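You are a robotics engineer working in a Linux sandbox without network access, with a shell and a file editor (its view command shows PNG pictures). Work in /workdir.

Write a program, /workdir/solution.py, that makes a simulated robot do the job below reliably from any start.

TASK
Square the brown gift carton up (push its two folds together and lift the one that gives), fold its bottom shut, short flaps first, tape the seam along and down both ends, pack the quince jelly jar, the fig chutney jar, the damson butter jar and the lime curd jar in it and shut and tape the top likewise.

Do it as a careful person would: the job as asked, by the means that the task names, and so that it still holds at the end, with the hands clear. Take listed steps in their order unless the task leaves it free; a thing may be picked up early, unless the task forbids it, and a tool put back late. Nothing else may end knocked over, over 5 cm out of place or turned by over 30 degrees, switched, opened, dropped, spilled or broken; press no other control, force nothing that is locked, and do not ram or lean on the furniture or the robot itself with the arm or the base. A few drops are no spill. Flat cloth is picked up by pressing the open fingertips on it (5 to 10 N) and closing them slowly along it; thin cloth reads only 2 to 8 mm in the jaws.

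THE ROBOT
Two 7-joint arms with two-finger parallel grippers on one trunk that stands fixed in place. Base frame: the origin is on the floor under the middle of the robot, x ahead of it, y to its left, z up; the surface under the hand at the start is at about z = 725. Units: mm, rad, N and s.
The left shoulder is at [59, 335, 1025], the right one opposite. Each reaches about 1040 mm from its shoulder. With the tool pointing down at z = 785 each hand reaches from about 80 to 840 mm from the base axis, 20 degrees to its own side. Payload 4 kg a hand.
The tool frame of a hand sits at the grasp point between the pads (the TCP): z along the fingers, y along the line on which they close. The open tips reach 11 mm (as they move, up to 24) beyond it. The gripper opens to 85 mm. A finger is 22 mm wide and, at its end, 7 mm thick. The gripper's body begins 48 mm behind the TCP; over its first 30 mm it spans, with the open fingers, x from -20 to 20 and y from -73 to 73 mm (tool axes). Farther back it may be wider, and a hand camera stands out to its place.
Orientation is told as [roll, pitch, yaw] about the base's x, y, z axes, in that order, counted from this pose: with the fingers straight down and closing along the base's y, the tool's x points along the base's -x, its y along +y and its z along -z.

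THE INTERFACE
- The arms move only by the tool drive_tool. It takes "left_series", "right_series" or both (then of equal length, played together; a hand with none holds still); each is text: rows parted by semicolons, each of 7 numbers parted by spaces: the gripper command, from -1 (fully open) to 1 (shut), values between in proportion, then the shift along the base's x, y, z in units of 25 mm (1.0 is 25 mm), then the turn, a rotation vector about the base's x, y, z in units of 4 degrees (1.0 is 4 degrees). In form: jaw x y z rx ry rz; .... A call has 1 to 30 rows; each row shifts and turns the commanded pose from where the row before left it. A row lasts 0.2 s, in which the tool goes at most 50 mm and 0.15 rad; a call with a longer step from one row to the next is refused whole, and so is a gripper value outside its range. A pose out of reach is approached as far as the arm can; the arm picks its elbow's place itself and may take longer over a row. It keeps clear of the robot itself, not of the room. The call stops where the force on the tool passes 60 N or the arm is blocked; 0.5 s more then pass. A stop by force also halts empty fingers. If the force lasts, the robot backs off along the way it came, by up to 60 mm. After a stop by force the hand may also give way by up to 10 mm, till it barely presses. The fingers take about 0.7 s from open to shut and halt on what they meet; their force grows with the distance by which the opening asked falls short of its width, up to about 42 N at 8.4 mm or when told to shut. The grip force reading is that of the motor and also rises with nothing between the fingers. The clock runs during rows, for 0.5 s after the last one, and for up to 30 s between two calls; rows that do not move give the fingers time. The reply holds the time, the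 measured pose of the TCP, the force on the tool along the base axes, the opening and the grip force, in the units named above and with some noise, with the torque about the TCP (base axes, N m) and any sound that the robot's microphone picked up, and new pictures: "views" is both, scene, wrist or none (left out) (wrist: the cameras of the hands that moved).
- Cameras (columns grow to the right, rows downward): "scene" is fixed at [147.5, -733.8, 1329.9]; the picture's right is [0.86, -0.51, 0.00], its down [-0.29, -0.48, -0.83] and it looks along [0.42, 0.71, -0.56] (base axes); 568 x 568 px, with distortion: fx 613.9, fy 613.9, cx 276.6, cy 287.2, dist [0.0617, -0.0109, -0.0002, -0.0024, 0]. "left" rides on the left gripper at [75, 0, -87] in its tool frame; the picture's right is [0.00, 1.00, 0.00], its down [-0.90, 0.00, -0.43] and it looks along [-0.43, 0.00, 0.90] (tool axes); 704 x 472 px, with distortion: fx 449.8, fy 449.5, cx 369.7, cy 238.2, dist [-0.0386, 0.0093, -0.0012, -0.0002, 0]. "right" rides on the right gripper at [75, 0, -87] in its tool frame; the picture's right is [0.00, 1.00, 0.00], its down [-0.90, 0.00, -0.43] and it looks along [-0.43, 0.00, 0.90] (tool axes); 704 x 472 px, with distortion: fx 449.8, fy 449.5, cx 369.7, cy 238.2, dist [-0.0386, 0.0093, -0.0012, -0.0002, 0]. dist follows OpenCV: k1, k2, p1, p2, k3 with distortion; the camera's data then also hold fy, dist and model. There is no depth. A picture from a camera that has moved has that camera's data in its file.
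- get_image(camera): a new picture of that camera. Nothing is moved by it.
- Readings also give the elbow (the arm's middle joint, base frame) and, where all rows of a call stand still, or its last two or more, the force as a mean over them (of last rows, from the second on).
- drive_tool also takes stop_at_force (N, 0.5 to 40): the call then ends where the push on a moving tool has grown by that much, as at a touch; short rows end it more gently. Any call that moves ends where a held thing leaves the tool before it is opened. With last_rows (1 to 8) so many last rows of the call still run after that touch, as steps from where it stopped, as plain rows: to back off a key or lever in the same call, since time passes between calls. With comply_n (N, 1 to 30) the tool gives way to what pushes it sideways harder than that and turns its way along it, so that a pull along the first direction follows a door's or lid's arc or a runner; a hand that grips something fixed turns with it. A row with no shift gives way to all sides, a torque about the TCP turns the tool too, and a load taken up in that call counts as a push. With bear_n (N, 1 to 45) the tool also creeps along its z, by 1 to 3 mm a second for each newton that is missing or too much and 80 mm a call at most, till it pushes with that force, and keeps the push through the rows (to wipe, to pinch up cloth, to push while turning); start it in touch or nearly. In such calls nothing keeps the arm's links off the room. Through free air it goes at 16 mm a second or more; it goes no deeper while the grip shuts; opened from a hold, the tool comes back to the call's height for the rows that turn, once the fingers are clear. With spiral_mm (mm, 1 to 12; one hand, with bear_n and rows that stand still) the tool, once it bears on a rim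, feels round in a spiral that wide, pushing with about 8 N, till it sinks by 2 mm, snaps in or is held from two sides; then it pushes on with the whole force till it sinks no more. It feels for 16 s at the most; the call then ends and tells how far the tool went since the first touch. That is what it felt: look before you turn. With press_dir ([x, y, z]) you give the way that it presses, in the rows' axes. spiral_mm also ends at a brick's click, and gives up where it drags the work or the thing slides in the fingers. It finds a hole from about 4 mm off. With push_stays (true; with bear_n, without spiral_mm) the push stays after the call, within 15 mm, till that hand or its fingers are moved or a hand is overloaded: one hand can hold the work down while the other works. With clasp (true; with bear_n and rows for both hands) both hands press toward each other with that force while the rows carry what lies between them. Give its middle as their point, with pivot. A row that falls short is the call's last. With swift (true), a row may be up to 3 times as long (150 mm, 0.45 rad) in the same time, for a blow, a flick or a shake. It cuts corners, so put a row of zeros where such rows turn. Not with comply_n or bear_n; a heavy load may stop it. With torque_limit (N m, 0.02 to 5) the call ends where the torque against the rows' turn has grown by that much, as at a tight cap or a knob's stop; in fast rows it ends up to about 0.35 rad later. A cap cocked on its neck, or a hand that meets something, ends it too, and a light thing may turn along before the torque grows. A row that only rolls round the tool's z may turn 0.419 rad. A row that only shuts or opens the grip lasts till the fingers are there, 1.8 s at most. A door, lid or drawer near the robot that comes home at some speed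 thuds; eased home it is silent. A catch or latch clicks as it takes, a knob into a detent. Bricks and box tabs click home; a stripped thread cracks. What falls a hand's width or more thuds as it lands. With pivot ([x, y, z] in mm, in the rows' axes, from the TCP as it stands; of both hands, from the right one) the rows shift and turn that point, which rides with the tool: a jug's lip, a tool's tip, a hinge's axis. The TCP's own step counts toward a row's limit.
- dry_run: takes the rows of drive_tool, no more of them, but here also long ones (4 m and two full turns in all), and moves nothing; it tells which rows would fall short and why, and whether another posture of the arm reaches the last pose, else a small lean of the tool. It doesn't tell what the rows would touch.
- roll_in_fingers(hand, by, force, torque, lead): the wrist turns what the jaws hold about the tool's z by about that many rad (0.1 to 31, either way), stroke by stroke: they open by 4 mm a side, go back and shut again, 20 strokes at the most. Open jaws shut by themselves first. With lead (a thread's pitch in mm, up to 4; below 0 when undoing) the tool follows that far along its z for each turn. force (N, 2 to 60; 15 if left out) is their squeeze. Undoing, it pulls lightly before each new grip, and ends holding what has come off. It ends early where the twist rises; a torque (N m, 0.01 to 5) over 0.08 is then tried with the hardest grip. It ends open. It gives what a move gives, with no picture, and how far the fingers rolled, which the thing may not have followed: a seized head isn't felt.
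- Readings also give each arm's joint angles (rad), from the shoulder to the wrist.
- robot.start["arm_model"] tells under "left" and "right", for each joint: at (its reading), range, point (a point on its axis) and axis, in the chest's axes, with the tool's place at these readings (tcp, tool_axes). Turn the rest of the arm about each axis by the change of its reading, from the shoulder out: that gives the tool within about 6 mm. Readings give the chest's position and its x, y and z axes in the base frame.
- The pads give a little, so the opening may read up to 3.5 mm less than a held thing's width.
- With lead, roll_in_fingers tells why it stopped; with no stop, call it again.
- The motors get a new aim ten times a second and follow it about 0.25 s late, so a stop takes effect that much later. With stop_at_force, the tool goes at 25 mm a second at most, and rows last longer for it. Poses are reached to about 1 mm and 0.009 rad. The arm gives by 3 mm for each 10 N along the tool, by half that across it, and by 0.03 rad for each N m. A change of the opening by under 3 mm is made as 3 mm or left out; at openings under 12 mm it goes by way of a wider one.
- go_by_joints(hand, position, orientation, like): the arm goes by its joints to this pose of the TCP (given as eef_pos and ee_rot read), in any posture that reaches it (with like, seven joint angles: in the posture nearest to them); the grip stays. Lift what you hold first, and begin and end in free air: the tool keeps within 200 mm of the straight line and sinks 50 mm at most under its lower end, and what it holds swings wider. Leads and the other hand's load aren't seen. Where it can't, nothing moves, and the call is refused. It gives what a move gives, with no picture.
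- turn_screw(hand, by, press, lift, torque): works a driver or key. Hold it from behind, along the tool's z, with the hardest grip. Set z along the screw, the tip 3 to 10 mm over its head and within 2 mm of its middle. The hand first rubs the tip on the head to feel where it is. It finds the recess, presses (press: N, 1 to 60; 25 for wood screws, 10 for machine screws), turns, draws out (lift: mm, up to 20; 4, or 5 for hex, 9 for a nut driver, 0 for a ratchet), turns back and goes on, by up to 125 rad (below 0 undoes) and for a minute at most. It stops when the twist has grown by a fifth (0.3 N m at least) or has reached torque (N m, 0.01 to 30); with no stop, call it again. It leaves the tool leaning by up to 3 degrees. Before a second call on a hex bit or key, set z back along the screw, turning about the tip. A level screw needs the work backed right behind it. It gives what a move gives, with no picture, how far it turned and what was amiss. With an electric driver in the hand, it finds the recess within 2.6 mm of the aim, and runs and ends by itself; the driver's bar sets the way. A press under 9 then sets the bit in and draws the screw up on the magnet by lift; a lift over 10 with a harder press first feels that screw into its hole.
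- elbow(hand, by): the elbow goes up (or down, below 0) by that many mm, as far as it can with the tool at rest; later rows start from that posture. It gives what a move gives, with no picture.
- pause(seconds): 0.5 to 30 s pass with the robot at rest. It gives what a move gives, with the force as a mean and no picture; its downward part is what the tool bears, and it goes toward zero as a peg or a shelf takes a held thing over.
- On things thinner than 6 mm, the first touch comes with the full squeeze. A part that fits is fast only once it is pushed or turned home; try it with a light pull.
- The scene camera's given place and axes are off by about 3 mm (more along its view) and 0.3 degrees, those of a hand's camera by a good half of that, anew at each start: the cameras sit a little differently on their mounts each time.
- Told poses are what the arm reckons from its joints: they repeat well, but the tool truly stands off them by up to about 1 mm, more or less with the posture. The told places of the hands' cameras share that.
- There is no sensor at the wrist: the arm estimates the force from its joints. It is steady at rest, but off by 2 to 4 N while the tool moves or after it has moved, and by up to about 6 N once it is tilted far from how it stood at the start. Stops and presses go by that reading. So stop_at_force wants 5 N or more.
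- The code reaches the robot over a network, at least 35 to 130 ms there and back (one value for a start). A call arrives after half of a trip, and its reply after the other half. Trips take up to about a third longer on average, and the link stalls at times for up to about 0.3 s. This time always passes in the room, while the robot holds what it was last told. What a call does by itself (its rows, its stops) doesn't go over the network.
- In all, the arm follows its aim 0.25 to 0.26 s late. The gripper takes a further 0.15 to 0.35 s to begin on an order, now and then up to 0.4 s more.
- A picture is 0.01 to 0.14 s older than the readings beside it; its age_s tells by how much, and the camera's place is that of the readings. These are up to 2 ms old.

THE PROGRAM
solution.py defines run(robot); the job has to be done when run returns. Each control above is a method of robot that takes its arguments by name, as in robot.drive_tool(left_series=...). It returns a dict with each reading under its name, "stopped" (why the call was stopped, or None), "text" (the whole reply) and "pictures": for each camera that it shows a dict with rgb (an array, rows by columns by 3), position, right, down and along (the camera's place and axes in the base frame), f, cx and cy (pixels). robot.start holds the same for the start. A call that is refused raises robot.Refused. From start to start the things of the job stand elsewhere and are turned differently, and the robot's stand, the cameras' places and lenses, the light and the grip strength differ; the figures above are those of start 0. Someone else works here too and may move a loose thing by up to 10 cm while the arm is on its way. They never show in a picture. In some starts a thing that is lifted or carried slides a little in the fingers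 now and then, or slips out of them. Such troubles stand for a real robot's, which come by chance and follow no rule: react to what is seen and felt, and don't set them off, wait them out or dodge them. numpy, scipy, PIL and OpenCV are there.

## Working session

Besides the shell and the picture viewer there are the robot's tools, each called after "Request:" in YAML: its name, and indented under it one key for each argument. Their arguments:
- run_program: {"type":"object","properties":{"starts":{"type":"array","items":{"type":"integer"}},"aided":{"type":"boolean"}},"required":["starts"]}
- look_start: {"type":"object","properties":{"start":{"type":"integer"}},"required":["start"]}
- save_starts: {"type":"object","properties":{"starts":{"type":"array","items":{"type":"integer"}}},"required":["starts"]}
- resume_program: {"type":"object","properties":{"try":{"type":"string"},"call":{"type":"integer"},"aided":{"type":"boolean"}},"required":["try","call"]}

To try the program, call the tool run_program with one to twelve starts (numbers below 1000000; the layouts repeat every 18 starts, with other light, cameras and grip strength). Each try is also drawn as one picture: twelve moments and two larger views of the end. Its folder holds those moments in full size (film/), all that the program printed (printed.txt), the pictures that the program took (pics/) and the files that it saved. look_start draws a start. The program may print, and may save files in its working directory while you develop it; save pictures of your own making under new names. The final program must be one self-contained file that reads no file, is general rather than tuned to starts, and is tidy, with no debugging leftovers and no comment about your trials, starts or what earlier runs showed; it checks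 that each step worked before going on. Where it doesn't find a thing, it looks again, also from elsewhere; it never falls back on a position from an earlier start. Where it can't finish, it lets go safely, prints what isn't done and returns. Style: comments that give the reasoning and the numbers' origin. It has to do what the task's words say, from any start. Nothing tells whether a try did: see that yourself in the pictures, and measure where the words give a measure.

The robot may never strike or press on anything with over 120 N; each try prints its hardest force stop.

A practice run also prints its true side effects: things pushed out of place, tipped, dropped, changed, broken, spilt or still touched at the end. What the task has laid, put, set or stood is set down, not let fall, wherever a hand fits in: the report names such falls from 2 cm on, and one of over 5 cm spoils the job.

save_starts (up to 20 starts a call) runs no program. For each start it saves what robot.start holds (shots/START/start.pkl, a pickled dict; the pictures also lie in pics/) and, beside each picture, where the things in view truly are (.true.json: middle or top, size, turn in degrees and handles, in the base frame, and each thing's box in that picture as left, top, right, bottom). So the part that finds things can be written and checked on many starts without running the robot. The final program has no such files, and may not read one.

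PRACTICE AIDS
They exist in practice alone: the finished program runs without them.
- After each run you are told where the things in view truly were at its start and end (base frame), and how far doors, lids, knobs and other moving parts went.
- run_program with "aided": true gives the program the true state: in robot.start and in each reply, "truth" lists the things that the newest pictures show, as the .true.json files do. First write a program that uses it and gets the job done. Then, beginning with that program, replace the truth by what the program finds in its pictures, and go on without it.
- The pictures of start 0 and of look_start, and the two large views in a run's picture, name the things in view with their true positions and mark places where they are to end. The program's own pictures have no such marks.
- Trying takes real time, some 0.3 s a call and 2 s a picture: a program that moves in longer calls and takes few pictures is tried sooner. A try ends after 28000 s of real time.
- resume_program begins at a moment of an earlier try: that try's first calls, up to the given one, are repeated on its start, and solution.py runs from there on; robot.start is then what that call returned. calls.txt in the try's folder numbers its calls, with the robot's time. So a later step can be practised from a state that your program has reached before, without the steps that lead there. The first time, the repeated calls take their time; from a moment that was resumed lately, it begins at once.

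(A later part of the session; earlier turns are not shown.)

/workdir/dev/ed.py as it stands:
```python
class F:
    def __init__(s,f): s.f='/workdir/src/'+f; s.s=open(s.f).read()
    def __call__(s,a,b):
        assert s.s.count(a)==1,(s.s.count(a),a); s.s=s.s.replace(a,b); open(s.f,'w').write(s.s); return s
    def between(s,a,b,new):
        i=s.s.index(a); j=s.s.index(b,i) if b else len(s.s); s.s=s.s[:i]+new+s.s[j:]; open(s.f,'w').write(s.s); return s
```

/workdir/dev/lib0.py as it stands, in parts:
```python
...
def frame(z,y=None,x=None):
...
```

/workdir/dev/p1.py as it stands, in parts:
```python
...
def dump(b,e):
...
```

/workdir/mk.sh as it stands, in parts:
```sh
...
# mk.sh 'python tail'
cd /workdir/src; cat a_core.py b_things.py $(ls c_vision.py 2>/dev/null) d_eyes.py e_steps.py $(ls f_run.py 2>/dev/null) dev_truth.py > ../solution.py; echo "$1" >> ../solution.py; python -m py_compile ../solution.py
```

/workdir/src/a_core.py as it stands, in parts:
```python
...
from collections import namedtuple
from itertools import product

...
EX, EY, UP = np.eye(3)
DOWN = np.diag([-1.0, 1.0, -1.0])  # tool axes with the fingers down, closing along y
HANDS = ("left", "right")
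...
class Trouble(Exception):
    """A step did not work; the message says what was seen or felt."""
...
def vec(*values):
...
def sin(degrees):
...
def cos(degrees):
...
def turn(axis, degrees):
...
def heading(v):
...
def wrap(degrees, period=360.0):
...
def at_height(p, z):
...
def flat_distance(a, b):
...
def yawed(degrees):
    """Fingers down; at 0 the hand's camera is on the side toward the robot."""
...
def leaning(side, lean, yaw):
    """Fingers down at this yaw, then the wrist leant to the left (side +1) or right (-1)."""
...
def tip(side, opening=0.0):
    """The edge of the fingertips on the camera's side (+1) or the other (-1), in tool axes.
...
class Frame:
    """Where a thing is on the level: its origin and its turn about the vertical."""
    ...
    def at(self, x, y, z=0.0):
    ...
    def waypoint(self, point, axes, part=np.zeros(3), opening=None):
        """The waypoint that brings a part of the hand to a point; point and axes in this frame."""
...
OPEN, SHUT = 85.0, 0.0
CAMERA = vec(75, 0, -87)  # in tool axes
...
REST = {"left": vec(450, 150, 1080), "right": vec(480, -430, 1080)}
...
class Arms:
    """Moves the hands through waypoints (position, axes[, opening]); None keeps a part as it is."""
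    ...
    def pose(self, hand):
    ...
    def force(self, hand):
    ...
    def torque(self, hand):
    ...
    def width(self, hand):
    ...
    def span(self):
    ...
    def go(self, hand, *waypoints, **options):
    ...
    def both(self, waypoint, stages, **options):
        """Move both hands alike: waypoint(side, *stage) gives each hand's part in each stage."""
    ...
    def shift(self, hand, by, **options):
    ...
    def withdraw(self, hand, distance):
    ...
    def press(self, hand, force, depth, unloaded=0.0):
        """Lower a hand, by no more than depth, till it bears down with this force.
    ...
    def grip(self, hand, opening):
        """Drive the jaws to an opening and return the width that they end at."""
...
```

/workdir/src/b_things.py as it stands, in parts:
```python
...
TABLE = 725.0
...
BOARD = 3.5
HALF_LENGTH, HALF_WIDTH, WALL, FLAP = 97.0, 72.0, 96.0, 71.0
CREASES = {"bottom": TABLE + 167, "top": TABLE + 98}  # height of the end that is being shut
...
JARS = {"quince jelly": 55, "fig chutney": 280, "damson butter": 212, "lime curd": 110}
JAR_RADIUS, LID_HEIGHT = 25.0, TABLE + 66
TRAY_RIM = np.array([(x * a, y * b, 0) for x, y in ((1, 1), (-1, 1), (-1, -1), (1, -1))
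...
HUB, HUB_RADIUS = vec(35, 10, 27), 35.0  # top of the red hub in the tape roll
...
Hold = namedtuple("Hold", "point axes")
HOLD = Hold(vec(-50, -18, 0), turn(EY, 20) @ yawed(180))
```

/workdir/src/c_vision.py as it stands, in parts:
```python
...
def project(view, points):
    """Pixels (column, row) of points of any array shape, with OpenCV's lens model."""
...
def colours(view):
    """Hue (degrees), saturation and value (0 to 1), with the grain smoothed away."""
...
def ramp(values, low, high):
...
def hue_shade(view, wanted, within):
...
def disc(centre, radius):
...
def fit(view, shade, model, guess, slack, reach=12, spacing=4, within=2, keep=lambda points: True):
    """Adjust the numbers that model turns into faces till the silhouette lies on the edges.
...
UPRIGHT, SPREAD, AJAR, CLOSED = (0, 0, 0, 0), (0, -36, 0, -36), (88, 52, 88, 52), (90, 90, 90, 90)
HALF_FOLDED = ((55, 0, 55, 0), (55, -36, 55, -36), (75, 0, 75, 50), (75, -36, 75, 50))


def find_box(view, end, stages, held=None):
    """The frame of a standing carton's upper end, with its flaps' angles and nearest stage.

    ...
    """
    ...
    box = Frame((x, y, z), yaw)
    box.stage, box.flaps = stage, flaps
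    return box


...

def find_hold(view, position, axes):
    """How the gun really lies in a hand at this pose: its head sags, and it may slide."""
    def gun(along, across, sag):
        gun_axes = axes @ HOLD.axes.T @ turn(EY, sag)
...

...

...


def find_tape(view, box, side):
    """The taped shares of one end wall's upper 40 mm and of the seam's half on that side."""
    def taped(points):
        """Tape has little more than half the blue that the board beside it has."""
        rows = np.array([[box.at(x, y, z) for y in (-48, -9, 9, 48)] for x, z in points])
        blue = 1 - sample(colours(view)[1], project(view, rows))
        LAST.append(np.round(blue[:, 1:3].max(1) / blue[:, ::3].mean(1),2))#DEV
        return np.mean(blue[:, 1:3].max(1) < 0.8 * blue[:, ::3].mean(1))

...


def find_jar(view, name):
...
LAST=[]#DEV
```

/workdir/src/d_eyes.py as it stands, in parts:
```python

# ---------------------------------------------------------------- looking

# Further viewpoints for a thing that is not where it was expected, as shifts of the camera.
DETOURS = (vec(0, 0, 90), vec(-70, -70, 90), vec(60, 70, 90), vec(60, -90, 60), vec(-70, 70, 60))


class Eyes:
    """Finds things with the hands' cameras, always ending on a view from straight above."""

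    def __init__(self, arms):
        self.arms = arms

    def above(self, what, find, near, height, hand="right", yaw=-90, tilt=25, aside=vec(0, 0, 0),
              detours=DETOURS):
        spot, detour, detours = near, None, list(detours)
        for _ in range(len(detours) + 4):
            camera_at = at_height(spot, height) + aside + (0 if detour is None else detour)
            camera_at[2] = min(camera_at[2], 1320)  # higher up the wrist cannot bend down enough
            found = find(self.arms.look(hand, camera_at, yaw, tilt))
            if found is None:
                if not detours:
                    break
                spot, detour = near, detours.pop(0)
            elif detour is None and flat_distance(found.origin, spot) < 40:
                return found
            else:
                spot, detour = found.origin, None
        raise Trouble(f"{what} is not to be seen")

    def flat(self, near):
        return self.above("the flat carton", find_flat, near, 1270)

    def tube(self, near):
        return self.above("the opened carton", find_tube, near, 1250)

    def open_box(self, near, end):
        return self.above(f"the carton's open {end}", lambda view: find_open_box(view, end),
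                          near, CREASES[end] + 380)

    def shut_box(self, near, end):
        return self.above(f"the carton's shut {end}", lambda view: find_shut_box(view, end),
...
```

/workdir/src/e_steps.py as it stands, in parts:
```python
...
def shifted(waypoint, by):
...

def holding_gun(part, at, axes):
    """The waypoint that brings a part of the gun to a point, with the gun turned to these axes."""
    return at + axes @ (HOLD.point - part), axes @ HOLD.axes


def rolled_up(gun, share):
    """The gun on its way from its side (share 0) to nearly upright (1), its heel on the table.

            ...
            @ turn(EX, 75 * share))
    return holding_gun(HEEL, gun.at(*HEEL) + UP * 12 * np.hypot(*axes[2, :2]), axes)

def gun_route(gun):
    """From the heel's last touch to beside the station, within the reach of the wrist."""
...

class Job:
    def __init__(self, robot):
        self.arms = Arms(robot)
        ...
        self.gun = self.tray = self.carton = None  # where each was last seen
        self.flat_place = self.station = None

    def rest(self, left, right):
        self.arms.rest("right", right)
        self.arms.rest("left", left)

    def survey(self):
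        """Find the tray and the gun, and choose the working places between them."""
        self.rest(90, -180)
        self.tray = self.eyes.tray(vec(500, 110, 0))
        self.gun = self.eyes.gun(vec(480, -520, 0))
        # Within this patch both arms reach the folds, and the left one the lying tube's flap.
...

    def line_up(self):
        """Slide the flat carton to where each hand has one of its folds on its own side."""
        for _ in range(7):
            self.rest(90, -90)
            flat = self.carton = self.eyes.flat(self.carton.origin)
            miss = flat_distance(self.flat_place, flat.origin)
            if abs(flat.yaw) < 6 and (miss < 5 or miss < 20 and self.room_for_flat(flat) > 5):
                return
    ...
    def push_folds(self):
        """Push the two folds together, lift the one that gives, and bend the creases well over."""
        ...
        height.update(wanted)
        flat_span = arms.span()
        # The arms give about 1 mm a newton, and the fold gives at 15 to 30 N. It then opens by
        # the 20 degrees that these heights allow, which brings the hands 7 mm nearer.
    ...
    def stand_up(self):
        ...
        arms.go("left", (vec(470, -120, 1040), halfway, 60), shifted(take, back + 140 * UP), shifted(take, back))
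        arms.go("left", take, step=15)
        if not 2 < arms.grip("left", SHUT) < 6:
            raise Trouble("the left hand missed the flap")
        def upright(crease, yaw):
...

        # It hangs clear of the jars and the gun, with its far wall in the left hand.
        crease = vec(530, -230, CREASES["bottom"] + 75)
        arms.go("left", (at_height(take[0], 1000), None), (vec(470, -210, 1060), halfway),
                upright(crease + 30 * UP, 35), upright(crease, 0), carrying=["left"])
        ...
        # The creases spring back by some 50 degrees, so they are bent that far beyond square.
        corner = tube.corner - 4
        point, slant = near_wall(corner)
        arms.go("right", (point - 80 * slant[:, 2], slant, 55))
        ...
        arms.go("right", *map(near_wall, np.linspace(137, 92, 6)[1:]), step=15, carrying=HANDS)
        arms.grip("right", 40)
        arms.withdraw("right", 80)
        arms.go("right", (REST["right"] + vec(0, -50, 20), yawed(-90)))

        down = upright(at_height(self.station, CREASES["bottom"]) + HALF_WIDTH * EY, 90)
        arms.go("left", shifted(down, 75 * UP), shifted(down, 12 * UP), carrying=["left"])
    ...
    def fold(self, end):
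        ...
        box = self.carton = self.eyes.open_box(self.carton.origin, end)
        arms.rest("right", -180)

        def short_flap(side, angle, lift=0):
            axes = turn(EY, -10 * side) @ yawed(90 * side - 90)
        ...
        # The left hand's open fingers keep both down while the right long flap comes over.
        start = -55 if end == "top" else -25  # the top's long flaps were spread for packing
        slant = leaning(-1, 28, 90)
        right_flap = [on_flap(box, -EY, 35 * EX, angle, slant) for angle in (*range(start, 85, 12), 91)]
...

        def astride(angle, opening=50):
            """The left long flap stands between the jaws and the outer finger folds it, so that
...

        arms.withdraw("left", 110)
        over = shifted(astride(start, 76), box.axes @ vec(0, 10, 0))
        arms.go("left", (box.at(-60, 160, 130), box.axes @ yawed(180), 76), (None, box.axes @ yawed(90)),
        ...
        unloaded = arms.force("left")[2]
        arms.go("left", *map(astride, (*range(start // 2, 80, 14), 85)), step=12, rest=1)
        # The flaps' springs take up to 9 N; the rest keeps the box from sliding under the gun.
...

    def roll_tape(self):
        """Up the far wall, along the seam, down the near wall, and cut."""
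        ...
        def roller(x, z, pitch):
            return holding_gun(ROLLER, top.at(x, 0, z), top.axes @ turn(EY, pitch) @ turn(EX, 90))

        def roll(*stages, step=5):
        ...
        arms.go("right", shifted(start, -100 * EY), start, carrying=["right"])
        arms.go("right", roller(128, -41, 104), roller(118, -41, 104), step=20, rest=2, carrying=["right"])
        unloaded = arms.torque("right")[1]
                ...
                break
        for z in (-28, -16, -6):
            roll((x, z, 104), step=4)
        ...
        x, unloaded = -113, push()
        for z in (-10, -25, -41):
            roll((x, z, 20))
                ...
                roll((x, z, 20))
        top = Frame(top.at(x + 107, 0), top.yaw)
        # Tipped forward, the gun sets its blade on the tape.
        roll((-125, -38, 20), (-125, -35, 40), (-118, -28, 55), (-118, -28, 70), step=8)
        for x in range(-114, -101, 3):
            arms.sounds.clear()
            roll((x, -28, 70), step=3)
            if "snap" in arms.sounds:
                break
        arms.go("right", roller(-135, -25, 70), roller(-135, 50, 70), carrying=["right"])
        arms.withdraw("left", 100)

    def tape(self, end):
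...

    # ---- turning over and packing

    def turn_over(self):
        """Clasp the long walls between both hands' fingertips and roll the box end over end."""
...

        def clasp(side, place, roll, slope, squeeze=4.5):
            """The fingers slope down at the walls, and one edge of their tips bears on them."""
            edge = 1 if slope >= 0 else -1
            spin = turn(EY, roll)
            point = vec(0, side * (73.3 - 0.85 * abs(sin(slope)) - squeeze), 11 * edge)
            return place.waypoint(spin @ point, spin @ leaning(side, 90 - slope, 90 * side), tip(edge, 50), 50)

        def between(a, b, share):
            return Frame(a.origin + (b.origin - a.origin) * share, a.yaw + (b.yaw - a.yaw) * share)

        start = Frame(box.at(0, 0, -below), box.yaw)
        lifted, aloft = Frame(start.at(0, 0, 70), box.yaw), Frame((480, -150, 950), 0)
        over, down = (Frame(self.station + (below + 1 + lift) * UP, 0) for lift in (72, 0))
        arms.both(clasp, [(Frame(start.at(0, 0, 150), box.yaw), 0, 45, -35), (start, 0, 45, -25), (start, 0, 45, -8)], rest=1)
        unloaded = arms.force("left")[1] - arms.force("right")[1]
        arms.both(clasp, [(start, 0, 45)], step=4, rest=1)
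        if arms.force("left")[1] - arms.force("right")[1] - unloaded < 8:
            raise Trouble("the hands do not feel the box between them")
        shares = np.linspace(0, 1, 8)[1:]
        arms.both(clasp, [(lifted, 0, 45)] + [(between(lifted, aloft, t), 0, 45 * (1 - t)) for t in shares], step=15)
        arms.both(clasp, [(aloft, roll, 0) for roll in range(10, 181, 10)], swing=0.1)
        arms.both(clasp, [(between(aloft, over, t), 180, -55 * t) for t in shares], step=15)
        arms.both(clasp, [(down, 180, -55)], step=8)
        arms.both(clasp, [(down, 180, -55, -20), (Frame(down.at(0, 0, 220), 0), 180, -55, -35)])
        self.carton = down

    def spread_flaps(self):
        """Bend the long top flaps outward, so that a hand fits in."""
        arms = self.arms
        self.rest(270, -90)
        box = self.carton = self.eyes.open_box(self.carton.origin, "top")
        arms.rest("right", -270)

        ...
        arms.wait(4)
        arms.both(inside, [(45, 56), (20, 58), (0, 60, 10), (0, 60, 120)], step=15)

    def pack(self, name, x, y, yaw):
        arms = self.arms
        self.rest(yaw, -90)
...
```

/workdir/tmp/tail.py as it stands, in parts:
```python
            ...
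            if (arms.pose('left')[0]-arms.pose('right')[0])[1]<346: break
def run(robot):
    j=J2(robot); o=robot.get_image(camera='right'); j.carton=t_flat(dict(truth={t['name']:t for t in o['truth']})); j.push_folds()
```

```bash
cd /workdir; cp -r src tmp/src_ctx6a; python - <<'E'
exec(open('/workdir/dev/ed.py').read())
r=F('b_things.py')
r('''HOLD = Hold(vec(-50, -18, 0), turn(EY, 20) @ yawed(180))
''','''HOLD = Hold(vec(-50, -18, 0), turn(EY, 20) @ yawed(180))


def slid(along, across, sag):
    """The hold after the gun has slid in the fingers and its head has sagged by an angle."""
    return Hold(HOLD.point - (along, across, 0), turn(EY, -sag) @ HOLD.axes)
''')
r('''JAR_RADIUS, LID''','''# Where each jar goes in the carton, and the hand's yaw: a diamond leaves the fingers room
# beside every jar, and the hand's camera looks outward over the nearest wall.
PACKING = {"quince jelly": (0, -37, 270), "fig chutney": (0, 37, 90),
           "damson butter": (46, 0, 0), "lime curd": (-46, 0, 180)}
JAR_RADIUS, LID''')
r=F('c_vision.py')
r.between('def find_hold(','def find_tape','''def find_slide(view, position, axes):
    """How far the gun has slid and sagged in a hand at this pose, as slid takes it."""
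    def hub(*slide):
        hold = slid(*slide)
        return [position + (disc(HUB, HUB_RADIUS) - hold.point) @ hold.axes @ axes.T]

    # The hub is 40 mm from the camera, so a degree of sag moves its rim by 10 pixels.
    shade = hue_shade(view, 3, 13) * ramp(colours(view)[2], 0.25, 0.4)
    slide, share = fit(view, shade, hub, (0, 0, 2), (20, 3, 10), reach=120, spacing=1, within=5)
    LAST.append(round(share,2))#DEV
    return slide if share > 0.5 else None


''')
r('''        """Tape has little more than half the blue that the board beside it has."""''','''        """Tape has half the blue of the board beside it, and up to 0.85 of it where it glares."""''')
r("< 0.8 * blue","< 0.9 * blue")
r("        LAST.append(np.round(blue[:, 1:3].max(1) / blue[:, ::3].mean(1),2))#DEV\n","        LAST.append(np.round(np.max(blue[:, 1:3].max(1) / blue[:, ::3].mean(1)),2))#DEV\n")
r('''    box.stage, box.flaps = stage, flaps
''','''    box.stage, box.flaps, box.view = stage, flaps, view
''')
r('''with its flaps' angles and nearest stage.''','''with its flaps' angles, their nearest stage,
    and the view itself.''')
r('''HALF_FOLDED = ((55, 0, 55, 0), (55, -36, 55, -36), (75, 0, 75, 50), (75, -36, 75, 50))
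''','''STAGES = (UPRIGHT, SPREAD, AJAR, CLOSED, (55, 0, 55, 0), (55, -36, 55, -36), (75, 0, 75, 50), (75, -36, 75, 50))
''')
open('/workdir/src/d_eyes.py','w').write('''
# ---------------------------------------------------------------- looking

# Further viewpoints for a thing that is not where it was expected, as shifts of the camera.
DETOURS = (vec(0, 0, 90), vec(-70, -70, 90), vec(60, 70, 90), vec(60, -90, 60), vec(-70, 70, 60))


class Eyes:
    """Finds things with the hands' cameras, always ending on a view from straight above."""

    def __init__(self, arms):
        self.arms = arms
        self.squint = {hand: np.zeros(2) for hand in HANDS}  # pixels that each camera is off by
        self.view = None

    def look(self, hand, camera_at, yaw, tilt):
        view = self.arms.look(hand, camera_at, yaw, tilt)
        self.view = dict(view, cx=view["cx"] + self.squint[hand][0], cy=view["cy"] + self.squint[hand][1])
        return self.view

    def above(self, what, find, near, height, hand="right", yaw=-90, tilt=25, aside=vec(0, 0, 0),
              detours=DETOURS):
        spot, detour, detours = near, None, list(detours)
        for _ in range(len(detours) + 4):
            camera_at = at_height(spot, height) + aside + (0 if detour is None else detour)
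            camera_at[2] = min(camera_at[2], 1320)  # higher up the wrist cannot bend down enough
            found = find(self.look(hand, camera_at, yaw, tilt))
            if found is None:
                if not detours:
                    break
                spot, detour = near, detours.pop(0)
            elif detour is None and flat_distance(found.origin, spot) < 40:
                return found
            else:
                spot, detour = found.origin, None
        raise Trouble(f"{what} is not to be seen")

    def calibrate(self, near):
        """The right camera's mount is off by some 2 mm and 0.2 degrees. Seen from opposite
        sides the gun seems shifted opposite ways, and truly lies midway. Returns its frame."""
        first = self.gun(near, yaw=0)
        self.arms.rest("right", -180)
        second = self.gun(first.origin)
        hubs = np.array([first.at(*HUB), second.at(*HUB)])
        if flat_distance(*hubs) < 16:  # any more, and it has been moved meanwhile
            self.squint["right"] += project(self.view, hubs[1]) - project(self.view, hubs.mean(0))
        return second

    def flat(self, near):
        return self.above("the flat carton", find_flat, near, 1270)

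    def tube(self, near, detours=DETOURS):
        return self.above("the opened carton", find_tube, near, 1250, detours=detours)

    def box(self, near, end, stages=STAGES, detours=DETOURS):
        return self.above(f"the carton's {end}", lambda view: find_box(view, end, stages),
                          near, CREASES[end] + 380, detours=detours)

    def held_box(self, box, end):
        """The left hand stands on the near half, so the camera keeps over the far half."""
        return self.above(f"the carton's shut {end}", lambda view: find_box(view, end, [CLOSED], held=box),
                          box.origin, CREASES[end] + 270, aside=vec(60, 0, 0),
                          detours=(vec(15, -25, 50), vec(25, 15, -30)))

    def tape(self, box, side):
        """True if tape runs over the far (side +1) or near (-1) half of the seam and down the wall."""
        yaw = -90 - 90 * side
        self.arms.rest("right", yaw)
        wall, seam = find_tape(self.look("right", box.at(side * 240, 0, 220), yaw, 0), box, side)
        return wall > 0.8 and max(seam, find_tape(box.view, box, side)[1]) > 0.8

    def gun(self, near, height=1150, yaw=-180):
        return self.above("the tape gun", find_gun, near, height, yaw=yaw, tilt=15, aside=vec(25, 0, 0))

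    def slide(self):
        """How the gun lies in the right hand."""
        for _ in range(2):
            self.arms.go("right", (None, None), rest=1, views="wrist")
            slide = find_slide(self.arms.reading["pictures"]["right"], *self.arms.pose("right"))
            if slide is not None:
                return slide
        raise Trouble("the gun is not in the hand as it should be")

    def tray(self, near):
        return self.above("the tray", find_tray, near, 1200, hand="left", yaw=90, tilt=18)

    def jar(self, name, near, yaw):
        """Seen from where the hand hangs over it, ready to take it at this yaw."""
        return self.above(f"the {name} jar", lambda view: find_jar(view, name), near, 975,
                          hand="left", yaw=yaw, tilt=0, aside=yawed(yaw) @ CAMERA * vec(1, 1, 0),
                          detours=[detour + 110 * UP for detour in DETOURS])

''')
r=F('c_vision.py')
r('''with its flaps' angles, their nearest stage,
    and the view itself.''','''with its flaps' angles and their nearest stage.''')
r("    box.stage, box.flaps, box.view = stage, flaps, view\n","    box.stage, box.flaps = stage, flaps\n")
r=F('d_eyes.py')
r.between('    def tape(self, box, side):','    def gun(','''    def is_taped(self, box):
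        """True if tape runs down both end walls and along the seam.

        Call it right after box: tape that glares in the slanted views is plain in that one.
        """
        from_above = self.view
        for side, yaw in ((1, -180), (-1, 0)):
            self.arms.rest("right", yaw)
            wall, seam = find_tape(self.look("right", box.at(side * 240, 0, 220), yaw, 0), box, side)
            if wall < 0.8 or max(seam, find_tape(from_above, box, side)[1]) < 0.8:
                return False
        return True

''')

r=F('e_steps.py')
r('''def holding_gun(part, at, axes):''','''def holding_gun(part, at, axes, hold=HOLD):''')
r("return at + axes @ (HOLD.point - part), axes @ HOLD.axes","return at + axes @ (hold.point - part), axes @ hold.axes")
r("def rolled_up(gun, share):","def rolled_up(gun, share, hold=HOLD):")
r("np.hypot(*axes[2, :2]), axes)","np.hypot(*axes[2, :2]), axes, hold)")
r('''class Job:
''','''def clasp(side, place, roll, slope, squeeze=4.5):
    """Waypoint of a hand whose fingers slope down at a long wall, one edge of their tips on it."""
    edge = 1 if slope >= 0 else -1
    spin = turn(EY, roll)
    point = vec(0, side * (73.3 - 0.85 * abs(sin(slope)) - squeeze), 11 * edge)
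    return place.waypoint(spin @ point, spin @ leaning(side, 90 - slope, 90 * side), tip(edge, 50), 50)


def between(a, b, share):
    return Frame(a.origin + (b.origin - a.origin) * share, a.yaw + (b.yaw - a.yaw) * share)


def astride(box, angle, opening=50):
    """Waypoint of the left hand with the left long flap between its jaws. The outer finger
    folds the flap, so that in the end one finger stands on each long flap."""
    radius = 60 - 13 * sin(max(angle, 0))
    point = (-58, HALF_WIDTH - radius * sin(angle) + BOARD / 2 * cos(angle) - 25,
             radius * cos(angle) + BOARD / 2 * sin(angle))
    return box.waypoint(point, turn(EY, -10) @ DOWN, tip(1, 50), opening)


class Job:
    """The steps. Each looks first at how things stand, so it can be tried again."""

''')
r('''        self.flat_place = self.station = None
''','''        self.flat_place = self.station = None
        self.gun_place = None  # where the gun belongs, while it is away from there
        self.hold = HOLD
        self.put_down = None  # frees a hand of what it carries, should a step go wrong
''')
r('''    def survey(self):''','''    def let_go(self):
        """After trouble: set down what is carried, and lift both hands clear."""
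        put_down, self.put_down = self.put_down, None
        if put_down:
            with suppress(Trouble):
                put_down()
        for hand in HANDS:
            with suppress(Trouble):
                self.arms.grip(hand, min(OPEN, self.arms.width(hand) + 15))
                if self.arms.aim[hand][0][2] < 1000:
                    self.arms.withdraw(hand, 50)
                    self.arms.go(hand, (at_height(self.arms.aim[hand][0], 1040), None))

    def survey(self):''')
r('''        self.rest(90, -180)
        self.tray''','''        self.rest(90, 0)
        self.tray''')
r("self.gun = self.eyes.gun(vec(480, -520, 0))","self.gun = self.eyes.calibrate(vec(480, -520, 0))")
r('''    def line_up(self):''','''    def square_up(self):
        if self.pushed:
            with suppress(Trouble):  # the try before may have opened it after all
                return self.look_at_tube(detours=())
        self.line_up()
        self.push_folds()
        self.look_at_tube()

    def look_at_tube(self, detours=DETOURS):
        self.rest(90, -90)
        self.carton = self.eyes.tube(self.carton.origin, detours)
        return self.carton

    def line_up(self):''')
r("        self.hold = HOLD\n","        self.hold = HOLD\n        self.pushed = self.lifted = False  # whether the carton may have been opened, and stood up\n")
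r('''        flat_span = arms.span()
''','''        flat_span, self.pushed = arms.span(), True
''')
r('''        self.rest(90, -90)
        tube = self.carton = self.eyes.tube(self.carton.origin)
        arms.rest("right", -90)
''','''        if self.lifted:
            with suppress(Trouble):  # it may have come to stand after all
                return self.look_at_box("bottom", [UPRIGHT], detours=())
        tube = self.look_at_tube()
        arms.rest("right", -90)
''')
r('''        arms.go("left", take, step=15)
        if not 2 < arms.grip("left", SHUT) < 6:''','''        if arms.go("left", take, stop_at_force=15) or not 2 < arms.grip("left", SHUT) < 6:''')
r('''        # It hangs clear of the jars''','''        def set_down():
            down = upright(at_height(self.station, CREASES["bottom"]) + HALF_WIDTH * EY, 90)
            arms.go("left", shifted(down, 75 * UP), shifted(down, 25 * UP), carrying=["left"])
            arms.go("left", shifted(down, -1 * UP), step=4, stop_at_force=12)
            arms.grip("left", 40)
            arms.shift("left", -60 * down[1][:, 2] + 30 * UP)
            self.carton = Frame(self.station, 0)

        def let_wall_go():
            arms.grip("right", 40)
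            arms.withdraw("right", 80)
            arms.go("right", (REST["right"] + vec(0, -50, 20), yawed(-90)))

        # It hangs clear of the jars''')
r('''        arms.go("left", (at_height(take[0], 1000), None)''','''        self.lifted = True
        arms.go("left", (at_height(take[0], 1000), None)''')
r('''        corner = tube.corner - 4
''','''        self.put_down = lambda: (let_wall_go(), set_down())
        corner = tube.corner - 4
''')
r.between('''        arms.grip("right", 40)
        arms.withdraw("right", 80)
        arms.go("right", (REST["right"] + vec(0, -50, 20), yawed(-90)))

        down =''','''        arms.rest("right", -180)

        def short_flap''','''        let_wall_go()
        self.put_down = None
        set_down()
        self.look_at_box("bottom", [UPRIGHT])

    def look_at_box(self, end, stages=STAGES, left=0, detours=DETOURS):
        self.rest(left, -90)
        self.carton = self.eyes.box(self.carton.origin, end, stages, detours)
        return self.carton

    def box_at_station(self, end, left=0):
        """Look at the standing carton. Only near the station do the hands reach all round it,
        so from anywhere else they slide it back there."""
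        for _ in range(3):
            box = self.look_at_box(end, left=left)
            if flat_distance(box.origin, self.station) < 30 and abs(box.yaw) < 10:
                return box
            self.rest(90, -90)
            start = self.clasp_box()
            goal = Frame(at_height(self.station, start.origin[2]), 0)
            self.arms.both(clasp, [(between(start, goal, t), 0, 45) for t in np.linspace(0, 1, 6)], step=8)
            self.arms.both(clasp, [(goal, 0, 45, -60), (Frame(goal.at(0, 0, 220), 0), 0, 45, -80)])
            self.carton = goal
        raise Trouble("the carton does not slide to its station")

    # ---- shutting an end

    def shut(self, end):
        box = self.box_at_station(end)
        if box.stage not in (AJAR, CLOSED):
            self.fold(end)
        elif self.eyes.is_taped(box):
            return
        else:
            self.arms.rest("right", -180)
            self.arms.go("left", shifted(astride(box, 85), 120 * UP), shifted(astride(box, 85), 50 * UP), rest=1)
            unloaded = self.arms.force("left")[2]
            self.arms.go("left", astride(box, 85), step=5, rest=1)
            self.hold_seam(unloaded)
        self.carton = self.eyes.held_box(box, end)
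        self.take_gun()
        self.roll_tape()
        self.put_gun_back()
        if not self.eyes.is_taped(self.look_at_box(end, [AJAR, CLOSED], left=90)):
            raise Trouble("the tape does not run all the way")

    def hold_seam(self, unloaded):
        """The flaps' springs take up to 9 N; the rest keeps the box from sliding under the gun."""
        if self.arms.press("left", 13, depth=21, unloaded=unloaded) < 8:
            raise Trouble("the left hand does not feel the long flaps")

    def fold(self, end):
        """Fold the short flaps, then the long ones. The left hand ends holding the seam shut."""
        arms, box = self.arms, self.carton
''')
r('''        start = -55 if end == "top" else -25  # the top's long flaps were spread for packing
''','''        start = -55 if end == "top" else -25  # outside of the long flaps, which packing has spread
''')
r.between('''        def astride(angle, opening=50):''','''        arms.withdraw("left", 110)''','')
r("shifted(astride(start, 76)","shifted(astride(box, start, 76)")
r.between('''        arms.go("left", *map(astride,''','''    def roll_tape''','''        arms.go("left", *(astride(box, angle) for angle in (*range(start // 2, 80, 14), 85)), step=12, rest=1)
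        self.hold_seam(unloaded)
        arms.withdraw("right", 110)
        arms.go("right", (box.at(110, -150, 190), None), (None, yawed(-180)))

    def take_gun(self):
        """Take the gun by its handle, roll it upright, and see how it then lies in the hand."""
        arms = self.arms
        for _ in range(3):
            arms.rest("right", -180)
            gun = self.gun = self.eyes.gun(self.eyes.gun(self.gun.origin).origin, height=980)
            take = (*holding_gun(vec(0, 0, 0), gun.origin, gun.axes), 50)
            arms.go("right", shifted(take, 60 * UP))
            if not arms.go("right", take, stop_at_force=15) and 19 < arms.grip("right", SHUT) < 26:
                break
            arms.grip("right", 50)
            arms.shift("right", 100 * UP)
        else:
            raise Trouble("the right hand misses the gun's handle")
        # The gun still lies flat, so whatever this first picture shows is the camera's own error.
        zero = self.eyes.slide()
        self.gun_place, self.hold = self.gun_place or gun, HOLD
        arms.go("right", *(rolled_up(gun, share) for share in np.linspace(0, 1, 11)[1:]),
                *gun_route(gun), swing=0.08, carrying=["right"])
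        self.put_down = self.put_gun_back
        slide = self.eyes.slide() - zero
        self.hold = slid(*slide)
        if abs(slide[0]) > 25 or abs(slide[2]) > 12:
            raise Trouble("the gun has slid too far in the fingers")

    def put_gun_back(self):
        arms, gun = self.arms, self.gun_place
        self.put_down = None
        route = gun_route(gun)
        if arms.aim["right"][0][1] > route[-1][0][1] + 20:  # at the carton: lift off it first
            arms.go("right", (at_height(arms.aim["right"][0], self.carton.origin[2] + 242), None), carrying=["right"])
            arms.withdraw("left", 100)
            arms.go("right", (vec(450, -400, 1130), route[-1][1]), swing=0.1, carrying=["right"])
        hold = self.hold._replace(axes=HOLD.axes)  # the table takes the sag out again
        arms.go("right", *route[::-1], shifted(rolled_up(gun, 1, hold), 10 * UP), swing=0.1, carrying=["right"])
        arms.go("right", *(rolled_up(gun, share, hold) for share in np.linspace(1, 0, 11)), step=12, swing=0.08)
        arms.grip("right", 50)
        arms.shift("right", 200 * UP)
        self.gun, self.gun_place = gun, None

''')
r("top.axes @ turn(EY, pitch) @ turn(EX, 90))","top.axes @ turn(EY, pitch) @ turn(EX, 90), self.hold)")
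r.between('''        arms.go("right", roller(128, -41, 104)''','''        for z in (-28, -16, -6):''','''        arms.go("right", roller(130, -38, 104), roller(122, -38, 104), step=20, rest=2, carrying=["right"])
        # The tape takes from about 3 N on, which is 0.6 N m at the end of the gun.
        unloaded, firm = arms.torque("right")[1], 0
        for x in range(113, 91, -3):
            roll((x, -38, 104))
            firm += unloaded - arms.torque("right")[1] > 0.6
            if unloaded - arms.torque("right")[1] > 0.95 or firm == 3:
                break
''')
r("for z in (-10, -25, -41):","for z in (-10, -25, -38):")
r.between('''        top = Frame(top.at(x + 107''','''    # ---- turning over''','''        # Tipped forward, the gun sets its blade on the tape.
        arms.sounds.clear()
        roll((-125, -38, 20), (-125, -35, 40), (-120, -28, 55), (-120, -28, 70), step=8)
        for x in np.arange(x - 15, x, 3):
            if "snap" in arms.sounds:
                break
            roll((x, -28, 70), step=3)
        roll((-135, -25, 70), step=15)

''')
r.between('''    def turn_over(self):''','''        shares = np.linspace(0, 1, 8)[1:]
        arms.both(clasp, [(lifted''','''    def clasp_box(self):
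        """Take the long walls between both hands' fingertips, near the box's centre of weight."""
        arms, box = self.arms, self.carton
        held = Frame(box.at(0, 0, -CLASP_DEPTH), box.yaw)
        arms.both(clasp, [(Frame(held.at(0, 0, 200), box.yaw), 0, 45, -80), (held, 0, 45, -60), (held, 0, 45, -8)],
                  rest=1)
        unloaded = arms.force("left")[1] - arms.force("right")[1]
        arms.both(clasp, [(held, 0, 45)], step=4, rest=1)
        if arms.force("left")[1] - arms.force("right")[1] - unloaded < 8:
            raise Trouble("the hands do not feel the box between them")
        return held

    def turn_over(self):
        """Roll the box end over end between both hands."""
        arms = self.arms
        if self.turned:
            with suppress(Trouble):  # it may have come to stand on its bottom after all
                return self.look_at_box("top", [UPRIGHT], detours=())
        box = self.look_at_box("bottom", [CLOSED], left=90)
        self.rest(90, -90)
        start, self.turned = self.clasp_box(), True
        lifted, aloft = Frame(start.at(0, 0, 70), box.yaw), Frame((480, -150, 950), 0)
        over, down = (Frame(self.station + (CLASP_DEPTH + 1 + lift) * UP, 0) for lift in (72, 0))
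''')
r("        self.pushed = self.lifted = False  # whether the carton may have been opened, and stood up\n","        self.pushed = self.lifted = self.turned = False  # what has been begun with the carton\n")
r('''        self.carton = down
''','''        self.carton = down
        self.look_at_box("top", [UPRIGHT], left=90)
''')
r('''def clasp(side, place''','''CLASP_DEPTH = 60  # below the box's upper end


def clasp(side, place''')
r('''        self.rest(270, -90)
        box = self.carton = self.eyes.open_box(self.carton.origin, "top")
''','''        box = self.box_at_station("top", left=270)
''')
r('''(0, 60, 10), (0, 60, 120)], step=15)
''','''(0, 60, 10), (0, 60, 120)], step=15)
        if max(self.look_at_box("top", [UPRIGHT, SPREAD], left=270).flaps[1::2]) > -22:
            raise Trouble("the long flaps do not stay spread")
''')
r.between('''    def pack(self''',None,'''    def is_packed(self, name):
        """True if the jar stands in the carton, as the last view of the carton shows it."""
        jar = find_jar(self.eyes.view, name)
        return bool(jar) and np.all(np.abs((jar.origin - self.carton.origin) @ self.carton.axes)[:2]
                                    < (HALF_LENGTH - 20, HALF_WIDTH - 20))

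    def pack(self, name):
        arms = self.arms
        x, y, yaw = PACKING[name]
        box = self.box_at_station("top", left=yaw)
        if self.is_packed(name):
            return
        arms.rest("right", -90)
        yaw += box.yaw
        jar = self.eyes.jar(name, self.tray.jars.get(name, self.tray.origin), yaw)
        # The hand leans toward its camera, away from the flap behind it.
        axes = turn(UP, yaw) @ turn(EY, -8) @ DOWN
        take = at_height(jar.origin, LID_HEIGHT - 5)
        arms.go("left", (take + 45 * UP, axes, 75))
        if arms.go("left", (take, axes), stop_at_force=12) or not 46 < arms.grip("left", 45) < 53:
            raise Trouble(f"the left hand missed the {name} jar")

        def set_down(place):
            """Feeling for the last 25 mm, in case the jar has slid down in the fingers."""
            arms.go("left", (place + 70 * UP, axes), (place + 25 * UP, axes), carrying=["left"])
            arms.go("left", (place - 8 * UP, axes), stop_at_force=8)
            self.put_down = None
            arms.grip("left", 62)
            arms.go("left", (place + 60 * UP, axes))

        def put_back():
            if arms.width("left") > 46:
                arms.go("left", (at_height(arms.aim["left"][0], 990), None), (at_height(take, 990), axes))
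                set_down(take)

        self.put_down = put_back
        place = at_height(box.at(x, y), take[2] + BOARD)
        over = (at_height(box.origin, 990), turn(EX, -10) @ axes)
        arms.go("left", (at_height(take, 990), None), over, (at_height((box.origin + place) / 2, 900), axes),
                carrying=["left"])
        set_down(place)
        arms.go("left", over)
        self.look_at_box("top", [SPREAD], left=yaw - box.yaw)
        if not self.is_packed(name):
            raise Trouble(f"the {name} jar does not stand in the carton")

''')
r=F('a_core.py'); r("from itertools","from contextlib import suppress\nfrom functools import partial\nfrom itertools")
open('/workdir/src/f_run.py','w').write('''
def run(robot):
    job = Job(robot)
    steps = [("find the tray and the tape gun", job.survey),
             ("square the carton up", job.square_up),
             ("stand it bottom up", job.stand_up),
             ("shut and tape the bottom", partial(job.shut, "bottom")),
             ("turn the carton over", job.turn_over),
             ("spread its top flaps", job.spread_flaps),
             *((f"pack the {name} jar", partial(job.pack, name)) for name in JARS),
             ("shut and tape the top", partial(job.shut, "top"))]
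    for number, (name, step) in enumerate(steps):
        for _ in range(4):
            try:
                step()
                break
            except Trouble as trouble:
                print(f"{name}: {trouble}")
                job.let_go()
        else:
            print("Not done:", "; ".join(name for name, _ in steps[number:]))
            return
    with suppress(Trouble):
        job.rest(0, 0)
    print("The carton is packed, shut and taped.")
''')
E
cat > src/dev_truth.py <<'E'

# ================= dev: logging =================
import pickle,time,sys
P_='brown gift carton'; SEEN={}
_look=Arms.look
def look(self,hand,camera_at,yaw,tilt):
    v=_look(self,hand,camera_at,yaw,tilt); v['truth']={t['name']:t for t in self.reading.get('truth') or []}; return v
Arms.look=look
def t_flat(v):
    c=v['truth'].get(P_)
    if c: f=Frame(at_height(c['centre'],TABLE),wrap(c['yaw']+90)); return Frame(f.at(0,-70),f.yaw)
def t_tube(v):
    T=v['truth']; t=T[P_+' back bottom flap']; H=vec(*t['pivot']); yaw=wrap(heading(t['axis'])+90,180)
    f=Frame(H,yaw); f=Frame(f.at(WALL/2,0),yaw); f.corner=np.degrees(np.arcsin(min(1,(H[2]-726.75)/144))); return f
def t_box(v,end,*a,**k):
    T=v['truth']; K=[f'{P_} {n} {end} flap' for n in('left','right','front','back')]
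    P=[vec(*T[k]['pivot']) for k in K if k in T]
    f,b=(T.get(k) for k in K[2:])
    C=(vec(*f['pivot'])+vec(*b['pivot']))/2; r=Frame(C,wrap(heading(f['axis']),180))
    if len(P)==4: r=Frame(at_height(np.mean(P,0),C[2]),wrap(heading(P[1]-P[0]),180))
    r.flaps=[T[k]['now'] if k in T else None for k in K]; return r
def t_gun(v):
    g=v['truth'].get('red tape gun')
    if g: return Frame(g['centre'],g['yaw'])
def t_jar(v,name):
    j=v['truth'].get(name+' jar')
    if j: return Frame(at_height(j['centre'],LID_HEIGHT),0)
TRUE=dict(find_flat=t_flat,find_tube=t_tube,find_box=t_box,find_gun=t_gun,find_jar=t_jar,find_tray=None,find_tape=None,find_slide=None)
_n=[0]; _last=[None]
def fmt(f): return str(f if f is None else np.round(f,2)) if not isinstance(f,Frame) else f"{np.round(f.origin,1).tolist()} {f.yaw:.1f} "+(f'corner {f.corner:.0f}' if hasattr(f,'corner') else '')
def hook(name):
    real=globals()[name]
    def f(v,*a,**k):
        if _last[0] is not v['rgb']:
            _last[0]=v['rgb']; _n[0]+=1; d=dict(v); d['rgb']=cv2.imencode('.png',v['rgb'][:,:,::-1])[1]; P=lambda x:(x.origin,x.yaw) if isinstance(x,Frame) else x
            pickle.dump((name,[P(x) for x in a],{n:P(x) for n,x in k.items()},d),open(f'look_{_n[0]:02d}.pkl','wb'))
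        try: t=TRUE[name](v,*a,**k)
        except (KeyError,TypeError): t=None
        n=len(LAST); r=real(v,*a,**k)
        log(f'#{_n[0]}',name,*[x for x in a if isinstance(x,(str,int))],fmt(r),*LAST[n:],f'ERR {np.round(r.origin-t.origin,1).tolist()} {wrap(r.yaw-t.yaw):.1f}' if t and r else 'true '+fmt(t) if t else ''); return r
    globals()[name]=f
def log(*a): print(*a,file=LOG,flush=True)
class Counted:
    def __init__(s,r,k): s.r=r; s.k=k; s.start=r.start; s.Refused=r.Refused; s.step=None
    def __getattr__(s,name):
        def call(**kw):
            fr=sys._getframe(1); where=''; top=''
            while fr:
                if isinstance(fr.f_locals.get('self'),Job): where=where or f'{fr.f_code.co_name}:{fr.f_lineno}'; top=(fr.f_code.co_name,fr.f_locals.get('end') or fr.f_locals.get('name'))
                fr=fr.f_back
            if top!=s.step: s.step=top; log('==',top,s.k)
            o=getattr(s.r,name)(**kw); s.k+=1
            i=lambda v:','.join(f'{x:.0f}' for x in v)
            extra=[l[:150] for l in o['text'].split('\n') if l and not l.startswith(('clock','left_','right_','chest','left joints allow','right joints allow','pictures','truth','taken','left joint','right joint'))]
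            hs=[h for h in HANDS if h+'_series' in kw or kw.get('hand')==h]
            if 'clock' in o: log(f"[{s.k}] {o['clock']:.0f} {where} "+' '.join(f"{h[0].upper()}{'*' if h in hs else ''}({i(o[h+'_eef_pos'])}) F{i(o[h+'_force'])} w{o[h+'_grip_width']:.1f}" for h in HANDS),f"Ty{o['right_wrist_torque'][1]}",*extra); print(s.k,where,*[i(np.degrees(o[h+'_joint angles'])) for h in HANDS],file=JL,flush=True)
            return o
        return call
def dev(robot,first=0):
    global LOG,JL
    LOG=open('log.txt','w'); JL=open('joints.txt','w')
    for n in TRUE: hook(n)
    return Counted(robot,first)
final_run=run
def run(robot): final_run(dev(robot))
E
./mk.sh ''; python -m pyflakes solution.py 2>/dev/null | head; grep -n "open_box\|shut_box" solution.py
```

```text
(no output)
```

```bash
cd /workdir; ls; ls src; wc -l src/*.py; cat src/mk.sh mk.sh 2>/dev/null
```

```text
__pycache__
dev
joints.txt
log.txt
mk.sh
pics
runs
shots
solution.py
src
start0
tmp
a_core.py
b_things.py
c_vision.py
d_eyes.py
dev_survey.py
dev_truth.py
e_steps.py
f_run.py
  286 src/a_core.py
   38 src/b_things.py
  296 src/c_vision.py
   98 src/d_eyes.py
   14 src/dev_survey.py
   65 src/dev_truth.py
  589 src/e_steps.py
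   25 src/f_run.py
 1411 total
#!/bin/bash
# mk.sh 'python tail'
cd /workdir/src; cat a_core.py b_things.py $(ls c_vision.py 2>/dev/null) d_eyes.py e_steps.py $(ls f_run.py 2>/dev/null) dev_truth.py > ../solution.py; echo "$1" >> ../solution.py; python -m py_compile ../solution.py
```

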